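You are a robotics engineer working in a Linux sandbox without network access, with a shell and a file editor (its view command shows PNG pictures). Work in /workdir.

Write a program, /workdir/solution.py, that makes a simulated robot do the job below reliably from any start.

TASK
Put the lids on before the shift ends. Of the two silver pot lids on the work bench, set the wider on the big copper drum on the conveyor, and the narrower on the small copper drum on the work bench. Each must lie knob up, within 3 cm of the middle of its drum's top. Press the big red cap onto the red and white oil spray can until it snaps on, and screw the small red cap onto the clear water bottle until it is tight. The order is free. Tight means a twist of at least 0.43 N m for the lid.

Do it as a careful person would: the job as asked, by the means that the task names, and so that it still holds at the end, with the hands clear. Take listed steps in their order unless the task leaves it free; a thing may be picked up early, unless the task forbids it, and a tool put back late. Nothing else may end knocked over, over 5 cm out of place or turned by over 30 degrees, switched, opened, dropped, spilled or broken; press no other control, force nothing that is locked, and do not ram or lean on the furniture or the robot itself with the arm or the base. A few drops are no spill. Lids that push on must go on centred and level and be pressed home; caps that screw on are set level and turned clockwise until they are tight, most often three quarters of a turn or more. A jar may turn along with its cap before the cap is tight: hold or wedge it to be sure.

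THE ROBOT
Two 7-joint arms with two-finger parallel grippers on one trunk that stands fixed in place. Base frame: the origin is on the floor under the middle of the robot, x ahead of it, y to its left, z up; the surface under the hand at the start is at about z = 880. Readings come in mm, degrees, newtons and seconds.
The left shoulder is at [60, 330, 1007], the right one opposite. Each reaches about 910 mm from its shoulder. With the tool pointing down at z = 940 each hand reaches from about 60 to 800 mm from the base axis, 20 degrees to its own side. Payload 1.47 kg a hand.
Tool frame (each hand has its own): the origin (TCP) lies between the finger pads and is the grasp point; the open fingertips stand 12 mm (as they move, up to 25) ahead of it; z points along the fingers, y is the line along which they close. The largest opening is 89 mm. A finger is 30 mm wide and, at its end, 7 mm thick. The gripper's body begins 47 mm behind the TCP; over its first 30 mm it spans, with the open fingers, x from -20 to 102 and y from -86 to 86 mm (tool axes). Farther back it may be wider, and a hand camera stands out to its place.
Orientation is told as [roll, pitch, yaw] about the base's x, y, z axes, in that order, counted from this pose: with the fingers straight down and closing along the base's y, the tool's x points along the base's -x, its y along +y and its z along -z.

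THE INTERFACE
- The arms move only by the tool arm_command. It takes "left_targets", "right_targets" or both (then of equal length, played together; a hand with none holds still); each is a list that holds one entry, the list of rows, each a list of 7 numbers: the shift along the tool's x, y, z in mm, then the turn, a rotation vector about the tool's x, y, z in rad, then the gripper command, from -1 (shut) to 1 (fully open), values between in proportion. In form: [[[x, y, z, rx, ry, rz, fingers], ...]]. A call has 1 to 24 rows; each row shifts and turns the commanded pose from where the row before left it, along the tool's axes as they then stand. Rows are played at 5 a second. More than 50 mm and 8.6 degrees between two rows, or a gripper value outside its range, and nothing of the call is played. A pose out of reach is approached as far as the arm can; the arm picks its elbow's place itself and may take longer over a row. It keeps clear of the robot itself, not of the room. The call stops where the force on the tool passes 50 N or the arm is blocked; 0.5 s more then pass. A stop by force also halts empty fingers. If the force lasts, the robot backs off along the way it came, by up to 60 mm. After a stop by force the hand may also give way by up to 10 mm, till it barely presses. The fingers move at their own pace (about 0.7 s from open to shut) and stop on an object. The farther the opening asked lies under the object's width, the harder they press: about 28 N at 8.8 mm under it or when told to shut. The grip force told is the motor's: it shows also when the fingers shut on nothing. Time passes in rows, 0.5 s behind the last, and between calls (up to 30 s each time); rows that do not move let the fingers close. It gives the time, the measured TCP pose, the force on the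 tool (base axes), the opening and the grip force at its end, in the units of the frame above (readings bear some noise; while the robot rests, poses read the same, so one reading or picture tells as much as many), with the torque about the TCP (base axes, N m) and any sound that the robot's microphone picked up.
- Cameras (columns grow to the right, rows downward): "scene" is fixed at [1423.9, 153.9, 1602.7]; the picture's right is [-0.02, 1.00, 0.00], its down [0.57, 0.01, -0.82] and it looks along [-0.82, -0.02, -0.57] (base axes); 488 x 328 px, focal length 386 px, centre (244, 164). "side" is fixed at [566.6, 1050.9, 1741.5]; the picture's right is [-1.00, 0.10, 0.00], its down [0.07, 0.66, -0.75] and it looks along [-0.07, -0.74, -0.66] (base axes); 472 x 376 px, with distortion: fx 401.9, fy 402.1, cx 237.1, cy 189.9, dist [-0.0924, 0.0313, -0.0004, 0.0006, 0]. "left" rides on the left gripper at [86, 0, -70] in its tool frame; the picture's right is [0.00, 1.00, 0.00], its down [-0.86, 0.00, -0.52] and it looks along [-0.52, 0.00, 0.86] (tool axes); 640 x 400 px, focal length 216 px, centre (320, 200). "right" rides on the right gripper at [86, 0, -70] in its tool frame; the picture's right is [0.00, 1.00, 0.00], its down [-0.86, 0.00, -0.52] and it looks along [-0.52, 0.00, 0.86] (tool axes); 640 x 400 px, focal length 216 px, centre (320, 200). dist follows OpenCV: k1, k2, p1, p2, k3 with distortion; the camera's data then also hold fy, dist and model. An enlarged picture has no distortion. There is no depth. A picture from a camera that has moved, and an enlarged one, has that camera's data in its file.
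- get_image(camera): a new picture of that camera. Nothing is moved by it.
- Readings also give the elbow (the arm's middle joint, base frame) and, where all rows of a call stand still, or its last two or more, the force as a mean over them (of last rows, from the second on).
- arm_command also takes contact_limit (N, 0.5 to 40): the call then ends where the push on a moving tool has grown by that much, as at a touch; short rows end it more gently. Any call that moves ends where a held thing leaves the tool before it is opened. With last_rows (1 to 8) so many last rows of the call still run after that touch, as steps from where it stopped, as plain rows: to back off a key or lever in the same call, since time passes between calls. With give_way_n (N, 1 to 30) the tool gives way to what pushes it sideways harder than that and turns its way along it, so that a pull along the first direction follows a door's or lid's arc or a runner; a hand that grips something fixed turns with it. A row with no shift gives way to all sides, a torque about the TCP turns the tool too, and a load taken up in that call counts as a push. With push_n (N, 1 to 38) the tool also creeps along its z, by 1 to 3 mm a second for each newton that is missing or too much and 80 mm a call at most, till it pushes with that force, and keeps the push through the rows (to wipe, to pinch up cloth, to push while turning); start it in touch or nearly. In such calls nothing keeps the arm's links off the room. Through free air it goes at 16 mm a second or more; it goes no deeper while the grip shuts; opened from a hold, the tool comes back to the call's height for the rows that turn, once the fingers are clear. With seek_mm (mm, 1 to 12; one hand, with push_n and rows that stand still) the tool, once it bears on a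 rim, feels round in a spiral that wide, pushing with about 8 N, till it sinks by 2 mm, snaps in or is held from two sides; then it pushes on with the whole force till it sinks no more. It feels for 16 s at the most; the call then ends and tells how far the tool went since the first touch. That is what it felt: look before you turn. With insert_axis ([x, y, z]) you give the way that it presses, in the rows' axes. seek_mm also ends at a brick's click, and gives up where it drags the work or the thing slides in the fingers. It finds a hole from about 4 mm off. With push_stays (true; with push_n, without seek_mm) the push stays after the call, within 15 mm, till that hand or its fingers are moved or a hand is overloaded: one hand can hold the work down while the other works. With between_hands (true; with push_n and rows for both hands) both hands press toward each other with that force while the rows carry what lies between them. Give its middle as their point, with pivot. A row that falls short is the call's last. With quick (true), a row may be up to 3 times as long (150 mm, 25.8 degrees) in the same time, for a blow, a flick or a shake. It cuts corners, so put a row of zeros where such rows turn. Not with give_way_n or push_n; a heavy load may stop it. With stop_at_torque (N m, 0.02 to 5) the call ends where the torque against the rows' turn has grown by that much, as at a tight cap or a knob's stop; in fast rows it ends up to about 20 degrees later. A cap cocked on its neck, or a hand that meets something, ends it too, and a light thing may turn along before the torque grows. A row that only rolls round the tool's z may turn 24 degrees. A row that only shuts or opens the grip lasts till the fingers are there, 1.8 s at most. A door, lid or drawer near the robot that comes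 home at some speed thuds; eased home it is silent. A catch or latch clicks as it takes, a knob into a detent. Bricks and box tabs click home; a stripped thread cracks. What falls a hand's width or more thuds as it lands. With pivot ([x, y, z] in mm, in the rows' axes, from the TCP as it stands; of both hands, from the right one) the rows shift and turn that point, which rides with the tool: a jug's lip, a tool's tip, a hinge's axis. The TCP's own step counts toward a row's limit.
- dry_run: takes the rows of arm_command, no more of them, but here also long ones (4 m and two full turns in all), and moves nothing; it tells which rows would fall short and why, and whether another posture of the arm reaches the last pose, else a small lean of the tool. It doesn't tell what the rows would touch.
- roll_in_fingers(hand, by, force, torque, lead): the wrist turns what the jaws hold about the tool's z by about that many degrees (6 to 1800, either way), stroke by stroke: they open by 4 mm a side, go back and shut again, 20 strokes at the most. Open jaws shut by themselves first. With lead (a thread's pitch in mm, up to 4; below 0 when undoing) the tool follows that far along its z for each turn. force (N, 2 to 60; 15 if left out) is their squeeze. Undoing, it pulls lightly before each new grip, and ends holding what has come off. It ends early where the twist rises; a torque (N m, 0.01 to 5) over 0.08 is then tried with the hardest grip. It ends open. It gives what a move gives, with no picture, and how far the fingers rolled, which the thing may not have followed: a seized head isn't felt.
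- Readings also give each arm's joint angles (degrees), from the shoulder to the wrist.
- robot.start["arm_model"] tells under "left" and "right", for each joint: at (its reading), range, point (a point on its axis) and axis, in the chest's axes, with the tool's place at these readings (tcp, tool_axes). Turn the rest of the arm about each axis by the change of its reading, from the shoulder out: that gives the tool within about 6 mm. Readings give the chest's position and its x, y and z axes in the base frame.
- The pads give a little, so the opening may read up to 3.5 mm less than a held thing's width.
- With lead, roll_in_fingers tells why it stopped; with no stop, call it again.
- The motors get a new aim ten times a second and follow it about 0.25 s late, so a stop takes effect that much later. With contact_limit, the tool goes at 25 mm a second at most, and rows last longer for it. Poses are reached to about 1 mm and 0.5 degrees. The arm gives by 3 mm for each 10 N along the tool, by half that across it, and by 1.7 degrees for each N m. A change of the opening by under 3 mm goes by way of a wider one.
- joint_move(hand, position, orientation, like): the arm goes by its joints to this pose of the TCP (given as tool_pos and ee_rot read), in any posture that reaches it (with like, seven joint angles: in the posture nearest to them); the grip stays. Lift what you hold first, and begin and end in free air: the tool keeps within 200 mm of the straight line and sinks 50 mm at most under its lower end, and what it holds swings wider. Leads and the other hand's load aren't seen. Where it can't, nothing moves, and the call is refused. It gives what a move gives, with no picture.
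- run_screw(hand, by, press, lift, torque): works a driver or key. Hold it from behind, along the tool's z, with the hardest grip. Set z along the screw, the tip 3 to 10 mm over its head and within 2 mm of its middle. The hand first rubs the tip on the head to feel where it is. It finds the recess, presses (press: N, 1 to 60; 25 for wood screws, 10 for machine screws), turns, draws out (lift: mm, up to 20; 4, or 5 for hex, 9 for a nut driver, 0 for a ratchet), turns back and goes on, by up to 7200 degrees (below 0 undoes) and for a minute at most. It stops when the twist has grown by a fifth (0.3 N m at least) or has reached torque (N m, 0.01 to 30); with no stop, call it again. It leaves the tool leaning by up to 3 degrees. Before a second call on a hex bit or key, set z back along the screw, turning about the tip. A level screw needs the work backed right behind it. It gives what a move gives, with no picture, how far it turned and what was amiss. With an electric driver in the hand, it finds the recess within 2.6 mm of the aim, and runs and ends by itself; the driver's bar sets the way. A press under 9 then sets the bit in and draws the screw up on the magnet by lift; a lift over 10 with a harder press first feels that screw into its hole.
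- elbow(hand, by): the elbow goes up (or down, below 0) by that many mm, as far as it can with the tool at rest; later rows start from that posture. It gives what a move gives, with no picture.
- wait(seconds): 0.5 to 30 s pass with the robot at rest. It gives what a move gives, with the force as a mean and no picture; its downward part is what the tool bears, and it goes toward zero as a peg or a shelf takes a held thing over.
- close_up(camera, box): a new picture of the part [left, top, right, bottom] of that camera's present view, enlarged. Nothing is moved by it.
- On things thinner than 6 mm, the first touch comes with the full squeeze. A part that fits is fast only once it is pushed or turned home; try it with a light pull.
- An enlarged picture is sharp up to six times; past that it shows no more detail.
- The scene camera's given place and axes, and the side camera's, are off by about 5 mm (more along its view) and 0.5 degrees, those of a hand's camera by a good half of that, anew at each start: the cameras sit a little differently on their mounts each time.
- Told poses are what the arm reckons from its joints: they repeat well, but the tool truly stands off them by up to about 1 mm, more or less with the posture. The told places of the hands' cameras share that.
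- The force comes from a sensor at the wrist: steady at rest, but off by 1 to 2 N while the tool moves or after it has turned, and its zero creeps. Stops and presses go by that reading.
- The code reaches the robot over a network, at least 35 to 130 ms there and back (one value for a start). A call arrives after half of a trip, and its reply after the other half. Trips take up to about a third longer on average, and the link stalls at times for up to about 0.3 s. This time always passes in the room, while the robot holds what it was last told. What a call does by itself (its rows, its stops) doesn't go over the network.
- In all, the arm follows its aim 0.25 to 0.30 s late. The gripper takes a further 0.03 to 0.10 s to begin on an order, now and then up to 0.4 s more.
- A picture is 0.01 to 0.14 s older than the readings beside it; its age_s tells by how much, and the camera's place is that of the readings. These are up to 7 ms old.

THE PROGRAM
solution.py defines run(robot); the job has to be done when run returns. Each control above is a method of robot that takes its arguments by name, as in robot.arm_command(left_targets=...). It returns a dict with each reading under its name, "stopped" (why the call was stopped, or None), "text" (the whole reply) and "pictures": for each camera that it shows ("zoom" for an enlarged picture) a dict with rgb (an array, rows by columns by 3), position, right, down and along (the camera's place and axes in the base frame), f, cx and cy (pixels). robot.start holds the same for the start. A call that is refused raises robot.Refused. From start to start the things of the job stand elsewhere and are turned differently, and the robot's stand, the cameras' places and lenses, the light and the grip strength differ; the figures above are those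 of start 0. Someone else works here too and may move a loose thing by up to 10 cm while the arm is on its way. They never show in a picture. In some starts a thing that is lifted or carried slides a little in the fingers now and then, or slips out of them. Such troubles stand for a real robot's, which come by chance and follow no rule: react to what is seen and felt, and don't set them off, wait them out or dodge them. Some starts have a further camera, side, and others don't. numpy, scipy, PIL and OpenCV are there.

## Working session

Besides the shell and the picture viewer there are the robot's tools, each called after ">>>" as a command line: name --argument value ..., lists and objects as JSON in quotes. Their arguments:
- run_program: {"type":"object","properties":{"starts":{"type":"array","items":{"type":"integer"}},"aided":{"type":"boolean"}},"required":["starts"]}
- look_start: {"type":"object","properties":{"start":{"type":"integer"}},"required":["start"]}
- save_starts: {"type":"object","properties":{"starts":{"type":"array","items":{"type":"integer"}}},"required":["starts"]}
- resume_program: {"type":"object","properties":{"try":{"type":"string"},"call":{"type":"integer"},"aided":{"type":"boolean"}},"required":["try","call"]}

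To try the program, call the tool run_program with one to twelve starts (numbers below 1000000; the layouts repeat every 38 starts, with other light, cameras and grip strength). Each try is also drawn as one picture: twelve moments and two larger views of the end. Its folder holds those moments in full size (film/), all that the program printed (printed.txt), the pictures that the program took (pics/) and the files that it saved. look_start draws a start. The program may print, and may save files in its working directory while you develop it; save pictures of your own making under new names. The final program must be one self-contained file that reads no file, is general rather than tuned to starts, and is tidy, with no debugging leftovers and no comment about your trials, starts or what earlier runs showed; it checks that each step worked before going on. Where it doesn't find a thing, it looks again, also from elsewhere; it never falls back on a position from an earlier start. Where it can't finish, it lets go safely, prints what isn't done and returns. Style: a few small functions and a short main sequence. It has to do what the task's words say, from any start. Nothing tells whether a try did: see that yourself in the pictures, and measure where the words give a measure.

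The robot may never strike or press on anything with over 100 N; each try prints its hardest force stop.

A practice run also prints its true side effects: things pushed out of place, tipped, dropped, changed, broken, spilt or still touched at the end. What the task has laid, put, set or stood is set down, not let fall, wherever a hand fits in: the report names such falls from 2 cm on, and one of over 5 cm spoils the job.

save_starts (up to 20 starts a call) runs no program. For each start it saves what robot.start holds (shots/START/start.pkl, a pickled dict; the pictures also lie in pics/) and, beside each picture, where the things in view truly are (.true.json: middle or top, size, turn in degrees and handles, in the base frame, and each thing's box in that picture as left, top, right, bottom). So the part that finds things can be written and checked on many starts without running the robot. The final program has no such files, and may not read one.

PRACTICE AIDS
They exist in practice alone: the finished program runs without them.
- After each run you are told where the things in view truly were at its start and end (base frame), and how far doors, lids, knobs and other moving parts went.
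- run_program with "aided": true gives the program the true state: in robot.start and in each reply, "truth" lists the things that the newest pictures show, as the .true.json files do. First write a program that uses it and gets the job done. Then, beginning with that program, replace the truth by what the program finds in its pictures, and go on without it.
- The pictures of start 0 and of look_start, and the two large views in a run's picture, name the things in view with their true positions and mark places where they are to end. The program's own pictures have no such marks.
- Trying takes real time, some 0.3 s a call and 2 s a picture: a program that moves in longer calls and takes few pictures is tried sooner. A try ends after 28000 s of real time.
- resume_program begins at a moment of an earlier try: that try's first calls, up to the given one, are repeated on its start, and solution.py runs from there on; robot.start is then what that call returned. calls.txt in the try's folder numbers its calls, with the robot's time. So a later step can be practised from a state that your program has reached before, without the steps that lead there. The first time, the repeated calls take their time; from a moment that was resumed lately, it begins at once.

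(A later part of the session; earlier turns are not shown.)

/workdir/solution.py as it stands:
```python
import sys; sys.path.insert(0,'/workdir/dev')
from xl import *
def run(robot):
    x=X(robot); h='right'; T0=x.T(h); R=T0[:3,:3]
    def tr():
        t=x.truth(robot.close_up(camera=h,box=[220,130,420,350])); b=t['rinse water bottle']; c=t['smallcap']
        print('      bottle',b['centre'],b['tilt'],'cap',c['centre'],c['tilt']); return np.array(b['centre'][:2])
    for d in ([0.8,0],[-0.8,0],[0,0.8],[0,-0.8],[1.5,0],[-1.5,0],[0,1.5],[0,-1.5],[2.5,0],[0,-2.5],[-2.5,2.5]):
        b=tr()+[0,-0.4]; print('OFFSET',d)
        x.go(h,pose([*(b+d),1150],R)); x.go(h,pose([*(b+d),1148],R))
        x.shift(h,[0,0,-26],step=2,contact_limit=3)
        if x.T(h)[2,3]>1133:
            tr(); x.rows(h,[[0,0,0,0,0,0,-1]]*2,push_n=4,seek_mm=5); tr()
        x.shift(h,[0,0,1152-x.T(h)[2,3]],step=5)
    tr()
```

```bash
cd /workdir
sed -n '72,82p;118,130p' runs/012_start7/printed.txt | cut -c1-150
```

```text
  [132.7] arm r [ 214.2 -101.2 1069.6   92.1   90. ] F[ 0.5 -0.1  0.3] Mz0.01 gap 88.4 q[ 88 -44 -21 134 -14  88 -19]   
  [135.6] arm r [ 213.5  -40.7 1069.    91.8   90.1] F[ 0.   0.2 -0.2] Mz0.0 gap 88.4 q[ 90 -32 -21 127 -11  83 -18]   
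  [138.6] arm r [ 213.2  -41.  1013.4   92.3   89.8] F[-0.3  0.1  0. ] Mz0.0 gap 88.4 q[ 90 -33 -23 136 -12  74 -18] {'contact_limit': 5}  
  [140.4] arm r [ 213.1  -41.2 1014.2   92.3   89.8] F[-0.4  0.   0.6] Mz-0.01 gap 68.3 q[ 90 -33 -23 137 -12  74 -18]   
  [141.7] arm r [ 213.1  -41.5 1068.6   92.3   90. ] F[ 0.6 -0.1 -3.2] Mz0.0 gap 68.3 q[ 91 -32 -22 128 -12  83 -18]   
  plan right [] (85, [])
  [143.5] arm r [ 342.8 -112.8 1067.3   89.8   90. ] F[-0.2  0.3 -2.7] Mz0.0 gap 68.3 q[ 85 -31 -36 123 -18  84 -35]   
  [145.9] arm r [ 499.6 -201.8 1044.6   91.7   90.1] F[-0.2  0.3 -2.7] Mz0.0 gap 65.6 q[ 93 -14 -70 108 -14  77 -64]   
  [147.3] arm r [ 499.3 -200.2 1028.6   92.2   90.3] F[ 0.   0.  -3.1] Mz-0.01 gap 65.6 q[ 93 -14 -70 111 -14  74 -64] {'contact_limit': 4}  
  [149.5] arm r [ 499.2 -200.4 1018.6   92.2   90. ] F[ 0.1  0.4 -3. ] Mz0.0 gap 65.6 q[ 93 -13 -71 112 -13  73 -65] {'contact_limit': 3} stopped in r
  [150.5] arm r [ 499.3 -200.3 1018.7   92.2   90. ] F[-0.   0.1 -0.6] Mz0.0 gap 88.7 q[ 93 -13 -71 112 -13  73 -65]   
  [250.0] arm r [ 379.5 -430.2 1280.1  -95.1   90.1] F[ 0.4 -1.7  0.5] Mz0.01 gap 88.7 q[-16 -13  -1  76   0 116  78]   
  [251.0] elb r [ 379.4 -429.8 1280.1  -94.9   90.1] F[ 0.6 -1.6  0.5] Mz0.01 gap 88.7 q[-16 -13  -1  76   0 116  78] {'by': 200}  
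== lay the wide lid on the big drum
  plan left ['wide lid', 'big drum'] None
  plan right ['wide lid', 'big drum'] (-32, ['bottle'])
  plan left ['bottle'] (71, [])
  plan right ['bottle'] (82, [])
  [256.9] arm r [ 270.9 -249.7 1237.6  -91.7   93. ] F[ 0.7 -1.8  0.3] Mz0.02 gap 88.7 q[-10 -39  12 103  12 115  96]   
  [258.5] arm r [ 214.6 -136.7 1179.3  -93.5   90. ] F[ 0.9 -2.2  0.8] Mz0.0 gap 88.7 q[-10 -50  27 113  22 112 111]   
  [261.5] arm r [ 211.1 -196.7 1178.9  -93.4   90.2] F[ 0.5 -1.6  0.4] Mz0.0 gap 88.7 q[ -8 -53  19 117  17 113 104]   
  [264.4] arm r [ 211.2 -196.9 1124.1  -93.9   89.9] F[0.1 0.  0. ] Mz0.01 gap 88.7 q[ -7 -59  21 129  18 107 103] {'contact_limit': 5}  
  [265.8] arm r [ 211.1 -197.  1124.1  -93.9   89.9] F[-0.3 -0.   0.2] Mz0.01 gap 34.3 q[ -7 -59  21 129  18 107 103]   
  [267.0] arm r [ 211.5 -197.2 1178.7  -93.9   90. ] F[ 0.1 -0.3 -6.9] Mz0.01 gap 34.3 q[ -9 -53  19 117  17 114 104]   
```

```bash
cd /workdir; ls; ls dev dev/src; wc -l dev/src/* dev/*.py; cat dev/build.sh
```

```text
__pycache__
dev
pics
runs
shots
solution.py
start0
dev:
__pycache__
build.sh
carve.pkl
carve.py
kin0.py
lib.py
log.py
m.py
m_left_0.jpg
m_left_1.jpg
m_left_2.jpg
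m_left_3.jpg
m_left_4.jpg
m_right_0.jpg
m_right_1.jpg
m_right_2.jpg
m_right_3.jpg
m_right_4.jpg
m_scene_0.jpg
m_scene_1.jpg
m_scene_2.jpg
m_scene_3.jpg
m_side_0.jpg
m_side_1.jpg
m_side_2.jpg
m_side_3.jpg
mont.py
o0.txt
o1.txt
ov.py
rv.py
src
stub.py
summ.py
summ.txt
t1.py
t10.py
t11.py
t12.py
t2.py
t3.py
t4.py
t5.py
t6.py
t7.py
t8.py
t9.py
v.jpg
xl.py

dev/src:
0head.py
1things.py
2arm.py
3plan.py
4cell.py
5a_view.py
6steps.py
7main.py
   23 dev/src/0head.py
   58 dev/src/1things.py
  187 dev/src/2arm.py
   93 dev/src/3plan.py
   37 dev/src/4cell.py
  124 dev/src/5a_view.py
  248 dev/src/6steps.py
   40 dev/src/7main.py
   42 dev/carve.py
   65 dev/kin0.py
   31 dev/lib.py
   27 dev/log.py
   11 dev/m.py
   18 dev/mont.py
   33 dev/ov.py
   12 dev/rv.py
   44 dev/stub.py
   22 dev/summ.py
   24 dev/t1.py
   15 dev/t10.py
   20 dev/t11.py
   21 dev/t12.py
   17 dev/t2.py
   10 dev/t3.py
   37 dev/t4.py
   36 dev/t5.py
   13 dev/t6.py
   12 dev/t7.py
   11 dev/t8.py
   18 dev/t9.py
   54 dev/xl.py
 1403 total
#!/bin/bash
# build.sh aided|dev|final
cd /workdir/dev
case $1 in
 aided) cat src/[0-4]*.py stub.py src/[6-9]*.py log.py > ../solution.py;;
 dev) cat src/*.py log.py > ../solution.py;;
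 final) cat src/*.py > ../solution.py;;
esac
python3 -m py_compile ../solution.py && wc -l ../solution.py
```

```bash
cd /workdir/dev; cat src/0head.py src/1things.py src/2arm.py
```

```text
"""Put the pot lids on the copper drums and the red caps on the spray can and the bottle.

Lengths are in mm, angles in degrees.  A pose of a hand is (x, y, z, heading, pitch): the
fingers point toward the heading, pitch degrees below level, and close along a level line.
"""
from collections import namedtuple

import cv2
import numpy as np
from scipy.optimize import least_squares
from scipy.spatial.transform import Rotation

BENCH = 880.0
UP = np.array([0.0, 0.0, 1.0])
WIDE_OPEN = 89.0
TIGHT = 0.43
RANDOM = np.random.default_rng(0)


class Trouble(Exception):
    """A step did not go as planned."""


# ---------------------------------------------------------------- the things of the job

Mark = namedtuple('Mark', 'colour contrast inner outer arc')
Edge = namedtuple('Edge', 'profile colour arc', defaults=('any', 180))


def patch(colour, contrast, radius, bottom, top):
    """The mark of a cylinder that has more of a colour than what is behind it."""
    inset = min(5, (top - bottom) / 2)
    return Mark(colour, contrast, (radius - 7, bottom + inset, top - inset),
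                (radius + 7, bottom - inset, top + inset), 180)


def band(colour, contrast, radius, height, beside):
    """The mark of a band that has more of a colour than the height beside it."""
    return Mark(colour, contrast, (radius, height, height), (radius, beside, beside), 80)


class Thing:
    """A round thing that stands upright.

    body:  its bulk, as cylinders (radius, top) that stand on its foot
    marks: what it is recognised by, as cylinders (colour, radius, bottom, top)
    grip:  how it is taken from above, as (width, height of the TCP over its foot)
    """

    def __init__(self, name, body, marks, edges, grip=(0, 0)):
        self.name, self.body, self.marks, self.edges = name, body, marks, edges
        self.width, self.grip_height = grip
        self.radius, self.height = np.max(body, axis=0)
        self.foot = None
        self.home = None

    def solids(self, foot=None):
        x, y, z = self.foot if foot is None else foot
        return np.array([[x, y, z + top / 2, top / 2, radius, 0] for radius, top in self.body])


def pot_lid(name, radius):
    return Thing(name, [(radius, 12), (0.8 * radius, 28), (20, 62)],
                 [patch('white', 0.5, radius, 3, 3)],
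                 [Edge([(radius, 2)]), Edge([(19, 57)])], grip=(38, 55))


def drum(name, radius, height):
    return Thing(name, [(1.08 * radius, height)], [patch('copper', 0.15, radius, 10, height - 6)],
                 [Edge([(radius, height - 3)])])


def gaps(a, b):
    """Distances between solids: upright cylinders (x, y, z, half height, radius, padding)."""
    a, b = a[..., None, :].astype(np.float32), b.astype(np.float32)
    across = np.sqrt((a[..., 0] - b[:, 0]) ** 2 + (a[..., 1] - b[:, 1]) ** 2) - a[..., 4] - b[:, 4]
    above = np.abs(a[..., 2] - b[:, 2]) - a[..., 3] - b[:, 3]
    outside = np.sqrt(np.maximum(across, 0) ** 2 + np.maximum(above, 0) ** 2)
    return outside + np.minimum(np.maximum(across, above), 0) - a[..., 5] - b[:, 5]


# ---------------------------------------------------------------- the arms

# Chains of balls (x, y, z, radius) that enclose links 1 to 6 of the right arm, measured from
# its shoulder with all joints at zero.  The left arm is its mirror image.
LINKS = [
    [(0, 0, -45, 54), (0, -8, 0, 56)],
    [(0, 75, 0, 54), (0, 75, 115, 52), (0, 0, 120, 50), (0, 0, 190, 48)],
    [(22, 18, 245, 44), (52, 25, 293, 50)],
    [(52, -20, 293, 48), (52, -68, 293, 50), (-25, -68, 380, 50), (-25, 0, 390, 47),
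     (-25, 0, 480, 46)],
    [(-25, -20, 510, 42), (-25, -55, 570, 40), (-25, -58, 635, 44)],
    [(-25, -20, 635, 44), (-25, 22, 635, 45), (-101, 0, 630, 47), (-101, 0, 740, 42)],
]
POST = np.array([[-95, 0, 1300, 600, 70, 0]])


def frame(pose):
    """The 4 x 4 tool frames of poses."""
    pose = np.asarray(pose, float)
    h, p = np.radians(pose[..., 3]), np.radians(pose[..., 4])
    out = np.zeros(pose.shape[:-1] + (4, 4))
    out[..., :3, 0] = np.stack([np.cos(h) * np.sin(p), np.sin(h) * np.sin(p), np.cos(p)], -1)
    out[..., :2, 1] = np.stack([np.sin(h), -np.cos(h)], -1)
    out[..., :3, 2] = np.stack([np.cos(h) * np.cos(p), np.sin(h) * np.cos(p), -np.sin(p)], -1)
    out[..., :3, 3], out[..., 3, 3] = pose[..., :3], 1
    return out


def shifted(pose, up=0.0, back=0.0):
    """The pose raised, and drawn back level against its heading."""
    h = np.radians(pose[3])
    return pose + np.array([-back * np.cos(h), -back * np.sin(h), up, 0, 0])


def beads(chain):
    """A chain of balls filled in so that they overlap."""
    chain = np.array(chain, float)
    return np.vstack([np.linspace(a, b, int(np.linalg.norm(b - a) / 48) + 1, endpoint=False)
                      for a, b in zip(chain, chain[1:])] + [chain[-1]])


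def hand_balls(opening):
    """Balls that enclose the camera, the gripper's body and the fingers, in tool axes."""
    half = np.vstack([beads([(0, 24, -110, 34), (0, 28, -72, 26)]),
                      beads([(0, 40 + 0.3 * opening, -58, 21), (0, opening / 2, 4, 17)])])
    return np.vstack([half, half * [1, -1, 1, 1], [(60, 0, -105, 18), (92, 0, -80, 26)]])


class Arm:
    """One arm: a model of its links, and the moves that it makes."""

    def __init__(self, cell, side):
        self.cell, self.side = cell, side
        self.sign = 1 if side == 'left' else -1
        self.ready = np.array([380, 430 * self.sign, 1280, 95 * self.sign, 90.0])
        self.opening = WIDE_OPEN
        self.load = None
        self.way_out = []
        self.mount = np.zeros(6)
        model, chest = cell.now['arm_model'][side], np.array(cell.now['chest position'])
        self.at, self.limits = np.array(model['at']), np.array(model['range']).T
        self.points, self.axes = np.array(model['point']) + chest, np.array(model['axis'])
        self.shoulder = self.points[0]
        self.tool = np.eye(4)
        self.tool[:3] = np.column_stack([*model['tool_axes'], model['tcp'] + chest])
        self.balls = [beads(chain) for chain in LINKS]
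        for balls, link in zip(self.balls, self.links(np.zeros((1, 7)))[0]):
            upright = balls[:, :3] * [1, -self.sign, 1] + self.shoulder
            balls[:, :3] = (upright - link[:3, 3]) @ link[:3, :3]

    def reading(self, name):
        return np.array(self.cell.now[f'{self.side}_{name}'])

    def frame(self):
        out = np.eye(4)
        out[:3, :3] = Rotation.from_euler('xyz', self.reading('ee_rot'), degrees=True).as_matrix()
        out[:3, 3] = self.reading('tool_pos')
        return out * [-1, 1, -1, 1]

    def bearing(self, point):
        return np.degrees(np.arctan2(point[1] - self.shoulder[1], point[0] - self.shoulder[0]))

    def distance(self, point):
        return np.linalg.norm(point[..., :2] - self.shoulder[:2], axis=-1)

    def pose(self):
        """The measured pose, its heading counted the way that the last joint is wound."""
        tool = self.frame()
        wound = self.bearing(tool[:3, 3]) + self.sign * self.reading('joint angles')[6]
        heading = (np.degrees(np.arctan2(tool[0, 1], -tool[1, 1])) - wound + 180) % 360 - 180
        return np.r_[tool[:3, 3], wound + heading, np.degrees(np.arctan2(-tool[2, 2], tool[2, 0]))]

    def links(self, joints):
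        """For each row of joint angles, how each link has moved from the model's posture."""
        angle = np.radians(joints - self.at)[..., None, None]
        cross = np.cross(np.eye(3), self.axes[:, None])
        out = np.tile(np.eye(4), (len(joints), 7, 1, 1))
        out[..., :3, :3] += np.sin(angle) * cross + (1 - np.cos(angle)) * (cross @ cross)
        out[..., :3, 3] = self.points - (out[..., :3, :3] @ self.points[..., None])[..., 0]
        for j in range(1, 7):
            out[:, j] = out[:, j - 1] @ out[:, j]
        return out

    def follow(self, joints, poses):
        """Where the least joint motion toward nearby poses leads, and by how much it misses."""
        goal = frame(poses)
        for _ in range(3):
            links = self.links(joints)
            tool = links[:, 6] @ self.tool
            axes = (links[..., :3, :3] @ self.axes[..., None])[..., 0]
            points = (links[..., :3, :3] @ self.points[..., None])[..., 0] + links[..., :3, 3]
            rates = np.concatenate([np.cross(axes, tool[:, None, :3, 3] - points), 300 * axes], 2)
            turn = np.cross(tool[:, :3, :3], goal[:, :3, :3], axis=1).sum(2) / 2
            error = np.concatenate([(goal - tool)[:, :3, 3], 300 * turn], 1)[..., None]
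            step = rates @ np.linalg.solve(rates.transpose(0, 2, 1) @ rates + 20 * np.eye(6), error)
            joints = joints + np.degrees(step[..., 0])
        return joints, np.linalg.norm(error, axis=(1, 2))

    def solids(self, joints, load=None, opening=WIDE_OPEN):
        """For each row of joint angles, solids that enclose the arm, the hand and its load."""
        links = self.links(np.atleast_2d(joints))
        links[:, 6] = links[:, 6] @ self.tool
        parts = []
        for link, balls in zip(links.swapaxes(0, 1), self.balls + [hand_balls(opening)]):
            part = np.zeros((len(link), len(balls), 6))
            part[..., :3] = balls[:, :3] @ link[:, :3, :3].swapaxes(1, 2) + link[:, None, :3, 3]
            part[..., 5] = balls[:, 3]
            parts.append(part)
        if load:
            parts.append(np.tile(load.solids(-load.grip_height * UP), (len(links), 1, 1)))
            parts[-1][..., :3] += links[:, 6, None, :3, 3]
        return np.concatenate(parts, 1)

    def play(self, rows, **options):
        """Play rows; tell whether they ran to their end."""
        fingers = -1.0 if self.load else 2 * self.opening / WIDE_OPEN - 1
        rows = [[*map(float, row), fingers] for row in rows]
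        reply = self.cell.call('arm_command', **{f'{self.side}_targets': [rows]}, **options)
        if self.load and self.reading('finger_gap') < 6:
            lost, self.load = self.load, None
            raise Trouble(f'the {lost.name} is not in the fingers')
        if reply['stopped'] and not options:
            raise Trouble(reply['stopped'])
        return not reply['stopped']

    def move(self, goal, step=32.0, **options):
        """Go straight to a pose in rows of about step mm; tell whether the hand got there."""
        start = self.pose()
        count = int(max(np.linalg.norm((goal - start)[:3]) / step,
                        np.linalg.norm((goal - start)[3:]) / 7)) + 1
        frames = frame(np.linspace(start, goal, count + 1))
        frames[0] = self.frame()
        steps = np.linalg.inv(frames[:-1]) @ frames[1:]
        rows = np.c_[steps[:, :3, 3], Rotation.from_matrix(steps[:, :3, :3]).as_rotvec()]
        return all(self.play(part, **options) for part in np.array_split(rows, (count + 23) // 24))

    def open(self, opening=WIDE_OPEN):
        self.load, self.opening = None, min(opening, WIDE_OPEN)
        self.play(np.zeros((1, 6)))

    def grip(self, thing):
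        self.load, self.opening = thing, thing.width
        self.play(np.zeros((2, 6)))
        if abs(self.reading('finger_gap') + 2 - thing.width) > 6:
            self.open()
            raise Trouble(f'the fingers have no proper hold on the {thing.name}')

    def reach_in(self, *poses):
        """Go through the poses, feeling the way to the last one, and remember the way out."""
        self.way_out = [self.pose()]
        for pose in poses[:-1]:
            self.move(pose)
            self.way_out.append(pose)
        if not self.move(poses[-1], step=5, contact_limit=5):
            raise Trouble('the hand touched something on its way in')

    def touch_down(self, pose, early=15):
        """Lower the load till it touches; return how far above the pose that was."""
        if self.move(shifted(pose, early), step=5, contact_limit=4):
            self.move(shifted(pose, -25), step=2, contact_limit=3)
        return self.pose()[2] - pose[2]

    def back_out(self):
        while self.way_out:
            self.move(self.way_out.pop(), step=20)
```

```bash
cd /workdir/dev; cat src/3plan.py src/4cell.py src/5a_view.py
```

```text
# ---------------------------------------------------------------- planning

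Plan = namedtuple('Plan', 'score arm route work sweep blockers')


def trace(arm, joints, paths, groups, load):
    """Predict how the arm runs along paths of poses.

    Returns the postures on the way, and for each path its least gap to each group of solids
    and a cost, which is infinite where the arm can't follow.
    """
    solids, starts = np.vstack(groups), np.cumsum([0] + [len(g) for g in groups[:-1]])
    least = np.full((len(paths), len(groups)), 1e3)
    cost, slack, postures = np.zeros(len(paths)), np.full(len(paths), 25.0), [joints]
    for a, b in zip(paths.swapaxes(0, 1), paths.swapaxes(0, 1)[1:]):
        length = np.linalg.norm((b - a) / [28, 28, 28, 9, 9], axis=1)
        count = int(length.max()) + 1
        for part in np.arange(1, count + 1) / count:
            live, joints = np.isfinite(cost), joints.copy()
            joints[live], miss = arm.follow(joints[live], (a + part * (b - a))[live])
            body = arm.solids(joints[live], load)
            near = np.minimum.reduceat(gaps(body, solids).min(1), starts, axis=1)
            least[live] = np.minimum(least[live], near)
            lowest = np.where(body[..., 5] > 25, body[..., 2] - body[..., 5], 2e3).min(1)
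            cost[live] += np.where((miss > 1) | (lowest < BENCH + 15), np.inf, 0)
            swing = np.abs(joints - postures[-1]).max(1)
            room = np.minimum(joints - arm.limits[0], arm.limits[1] - joints).min(1)
            slack = np.minimum(slack, room + 25 * (len(postures) < 3))
            cost += np.where((swing > 3 + 22 * length / count) | (slack < 8), np.inf, swing / 25)
            postures.append(joints)
        cost += length / 4
    return np.stack(postures, 1), least, cost + (25 - slack) / 2


def routes(arm, goals):
    """A random way from the present pose to each goal: up, by way of a pose between, down."""
    count = len(goals)
    start = np.tile(arm.pose(), (count, 1))
    first, last = start.copy(), goals.copy()
    spread = RANDOM.choice([0, 0.3, 1], (count, 1))
    level = np.maximum(RANDOM.uniform(BENCH + 50, BENCH + 380, count), goals[:, 2] - 120)
    first[:, 2], last[:, 2] = np.maximum(first[:, 2], level), np.maximum(last[:, 2], level)
    for pose in first, last:
        inward = (arm.shoulder[:2] - pose[:, :2]) / arm.distance(pose)[:, None]
        rise = pose[:, 2] - (start if pose is first else goals)[:, 2]
        pose[:, :2] += inward * (rise * RANDOM.choice([0, 0.5, 1], count))[:, None]
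    detour = RANDOM.normal(0, [70, 70, 50, 25, 0 if arm.load else 20], (count, 5))
    detour[:, 2] = np.abs(detour[:, 2])
    between = (first + last) / 2 + spread * detour
    between[:, 4] = np.minimum(between[:, 4], 95)
    return np.stack([start, first, between, last, goals], 1)


def plan(arm, options, touched=(), load=None, movable=(), margin=8.0, tries=150):
    """The best of several sequences of poses, with a route to its first pose; or None.

    Within a sequence the hand may come up to the touched things and carries the load.
    Movable things may be in the way, at a price; the plan names them as its blockers.
    """
    cell = arm.cell
    things = [t for t in cell.loose() if t is not arm.load]
    other = cell.other(arm)
    fixed = np.vstack([POST, other.solids(other.reading('joint angles'))[0, 1::2] + np.eye(6)[5] * 12])
    groups = [t.solids() for t in things] + [fixed]
    soft = np.array([t in movable for t in things] + [False])
    spared = np.array([t in touched for t in things] + [False])

    def merit(least, cost):
        blocked = soft & (least < margin + 5)
        gap = np.where(blocked, 1e3, least).min(1)
        return np.where(gap < margin, -np.inf, np.minimum(gap, 45) - cost), blocked

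    works = np.array(options)[np.arange(max(tries, len(options))) % len(options)]
    ways = routes(arm, works[:, 0])
    joints = np.tile(arm.reading('joint angles'), (len(ways), 1))
    on_way, least, cost = trace(arm, joints, ways, groups, arm.load)
    at_start = np.array([gaps(arm.solids(joints[0], arm.load)[0], g).min() for g in groups])
    score, blocked = merit(np.where(least > at_start - 1, 1e3, least), cost)
    keep = np.flatnonzero(np.isfinite(score))
    if not len(keep):
        return None
    at_work, least, cost = trace(arm, on_way[keep, -1], works[keep], groups, load or arm.load)
    more, also = merit(np.where(spared, 1e3, least), cost)
    blocked = blocked[keep] | also
    score = score[keep] + more - 100 * blocked.sum(1)
    best = score.argmax()
    if not np.isfinite(score[best]):
        return None
    sweep = np.vstack([*arm.solids(on_way[keep[best]]), *arm.solids(at_work[best], load)])
    return Plan(score[best], arm, ways[keep[best], 1:], works[keep[best]], sweep,
                [t for t, hit in zip(things, blocked[best]) if hit])


# ---------------------------------------------------------------- the work cell

class Cell:
    """The robot, and what is known of the things around it."""

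    def __init__(self, robot):
        self.robot, self.now = robot, dict(robot.start)
        self.arms = [Arm(self, 'left'), Arm(self, 'right')]
        self.big_drum, self.small_drum = drum('big drum', 120, 144), drum('small drum', 100, 120)
        self.wide_lid, self.narrow_lid = pot_lid('wide lid', 87.5), pot_lid('narrow lid', 70)
        self.bottle = Thing('bottle', [(38, 175), (28, 205), (18, 247)],
                            [band('teal', 0.1, 38, 133, 155), band('red', 0.07, 15, 223, 200)],
                            [Edge([(17, 220)], 'red', 90), Edge([(15.5, 225)], 'red', 90)], grip=(33, 238))
        self.can = Thing('spray can', [(33, 176)],
                         [patch('white', 0.4, 33, 30, 133), band('red', 0.2, 32, 12, -12)], [Edge([(33, 0), (33, 130)]), Edge([(16.5, 148)]), Edge([(8, 161)])], grip=(66, 122))
        self.big_cap = Thing('big cap', [(33, 46)], [patch('red', 0.4, 33, 0, 46)], [Edge([(33, 0), (33, 43), (32, 45)])], grip=(66, 34))
        self.small_cap = Thing('small cap', [(17.5, 22)], [patch('red', 0.4, 17.5, 0, 22)], [Edge([(17.5, 0), (17.5, 20), (16.7, 21.4)])], grip=(35, 26))
        self.things = [self.big_drum, self.small_drum, self.wide_lid, self.narrow_lid,
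                       self.bottle, self.can, self.big_cap, self.small_cap]

    def call(self, name, **arguments):
        try:
            reply = getattr(self.robot, name)(**arguments)
        except self.robot.Refused as refusal:
            raise Trouble(f'{name} was refused: {refusal}') from refusal
        self.now.update(reply)
        return reply

    def other(self, arm):
        return self.arms[arm is self.arms[0]]

    def loose(self):
        """The things that stand somewhere known."""
        held = [arm.load for arm in self.arms]
        return [t for t in self.things if t.foot is not None and t not in held]


# ---------------------------------------------------------------- pictures

class View:
    """A new picture from a camera, or of a box in its view."""

    def __init__(self, cell, camera, box=None):
        if box is None:
            self.picture = cell.call('get_image', camera=camera)['pictures'][camera]
        else:
            self.picture = cell.call('close_up', camera=camera, box=box)['pictures']['zoom']
        picture = self.picture
        self.size = np.array(picture['rgb'].shape[1::-1])
        self.eye = np.float32(picture['position'])
        self.axes = np.float32([picture['right'], picture['down'], picture['along']])
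        self.focal = np.float32([picture['f'], picture.get('fy', picture['f'])])
        self.centre = np.float32([picture['cx'] - 0.5, picture['cy'] - 0.5])
        self.colours = colour_maps(picture['rgb'])
        self.depth = self.depth_of(np.vstack(
            [arm.solids(arm.reading('joint angles'), arm.load, arm.reading('finger_gap'))[0]
             for arm in cell.arms])) + 1e4 * (box is not None)

    def pixels(self, points):
        local = (np.float32(points) - self.eye) @ self.axes.T
        flat = local[..., :2] / np.maximum(local[..., 2:], 0.01)
        if 'dist' in self.picture:
            k1, k2 = map(float, self.picture['dist'][:2])
            square = np.minimum((flat ** 2).sum(-1, keepdims=True), 2)
            flat *= 1 + k1 * square + k2 * square ** 2
        return flat * self.focal + self.centre

    def depth_of(self, solids):
        """How far each pixel sees before it meets one of the solids."""
        coarse = np.dstack(np.meshgrid(*[np.arange(1.5, n, 4) for n in self.size]))
        rays = np.insert((coarse - self.centre) / self.focal, 2, 1, axis=2) @ self.axes
        toward = solids[:, :3] - self.eye
        grazing = (toward ** 2).sum(1) - (np.hypot(solids[:, 3], solids[:, 4]) + solids[:, 5]) ** 2
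        along = rays / np.linalg.norm(rays, axis=2, keepdims=True) @ toward[grazing > 0].T
        depth = np.where(along > np.sqrt(grazing[grazing > 0]), along, 1e4).min(2)
        return cv2.resize(np.float32(depth), tuple(self.size), interpolation=cv2.INTER_NEAREST)

    def read(self, colour, points):
        """The colour map at points, and whether each of them is in sight."""
        pixels = self.pixels(points)
        in_sight = sample(self.depth, pixels) > np.linalg.norm(points - self.eye, axis=-1)
        return sample(self.colours[colour], pixels), in_sight


def sample(image, pixels):
    return cv2.remap(image, pixels, None, cv2.INTER_LINEAR)


def colour_maps(rgb):
    """How much each pixel has of each colour, whatever the exposure and the colour cast."""
    rgb = cv2.GaussianBlur(np.float32(rgb), None, 0.8)
    some = rgb[::8, ::8].reshape(-1, 3) + 5
    cast = np.clip(np.median(some / some.mean(1, keepdims=True), axis=0), 0.9, 1.1)
    r, g, b = cv2.split(rgb / cast)
    return {'red': np.maximum(r - g - 2 * np.maximum(g - b, 0), 0) / (r + 40),
            'copper': np.clip((r - g) / (r + 15), 0.05, 0.25),
            'teal': np.maximum((np.minimum(g, b) - r) / (g + 30), 0.1),
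            'white': np.log(np.minimum(r, np.minimum(g, b)) + 15),
            'any': rgb / 255}


def outline(eye, feet, profile, arc, count):
    """Points on the outline of a round body as the eye sees it, for each place of its foot.

    The profile lists (radius, height); the points reach arc degrees round from the near side.
    """
    radii, heights = np.float32(profile).T
    toward = np.float32(eye - feet)[:, None]
    distance = np.linalg.norm(toward[..., :2], axis=2)
    around = np.radians(np.linspace(-arc, arc, 2 * count + 1, dtype=np.float32)[1::2])
    spread = (radii - (distance * np.cos(around))[..., None]) / (toward[..., 2:] - heights)
    widest = spread.argmax(2)
    angle = around + np.arctan2(toward[..., 1], toward[..., 0])
    radius = radii[widest]
    return feet[:, None] + np.dstack([radius * np.cos(angle), radius * np.sin(angle), heights[widest]])


def likeness(thing, views, feet):
    """How well the views show the thing's marks, from 0 to 1, for each place of its foot."""
    scores = []
    for mark in thing.marks:
        total, seen = 0, 0.4
        for view in views:
            inner, here = view.read(mark.colour, outline(view.eye, feet, mark.inner, mark.arc, 16))
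            outer, there = view.read(mark.colour, outline(view.eye, feet, mark.outer, mark.arc, 16))
            total += (here * there * np.clip((inner - outer) / mark.contrast, -0.5, 1)).mean(1)
            seen += (here * there).mean(1)
        scores.append(np.maximum(total / seen, 0))
    return np.prod(scores, axis=0) ** (1 / len(scores))


def sharpness(edges, view, feet, width):
    """How clearly a view shows the edges, from 0 to 1, for each place of the foot."""
    scores = []
    for edge in edges:
        (inner, here), (outer, there) = [
            view.read(edge.colour, outline(view.eye, feet, np.add(edge.profile, [step, 0]),
                                           edge.arc, 72))
            for step in (-width, width)]
        contrast = np.linalg.norm(np.atleast_3d(inner - outer), axis=2)
        scores.append((here * there * contrast / (contrast + 0.15)).mean(1))
    return np.mean(scores, axis=0)


def lattice(centre, reach, step):
    """Points round a centre, step apart, as far as reach along each axis."""
    axes = [np.arange(-(r // step), r // step + 1) * step for r in reach]
    return np.float32(np.stack(np.meshgrid(*axes), -1).reshape(-1, 3) + centre)


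def fit(edges, view, foot, reach):
    """The place within reach of foot where the edges match a view best, and how well."""
    pixel = np.linalg.norm(foot + edges[0].profile[-1][1] * UP - view.eye) / view.focal[0]
    reach, step = np.array(reach, float), max(reach) / 9
    while step > 0.04:
        feet = lattice(foot, reach, step)
        scores = sharpness(edges, view, feet, max(0.7 * step, 1.3 * pixel))
        foot, reach, step = feet[scores.argmax()], 1.7 * step * (reach > 0), step / 3
    return np.float64(foot), scores.max()
```

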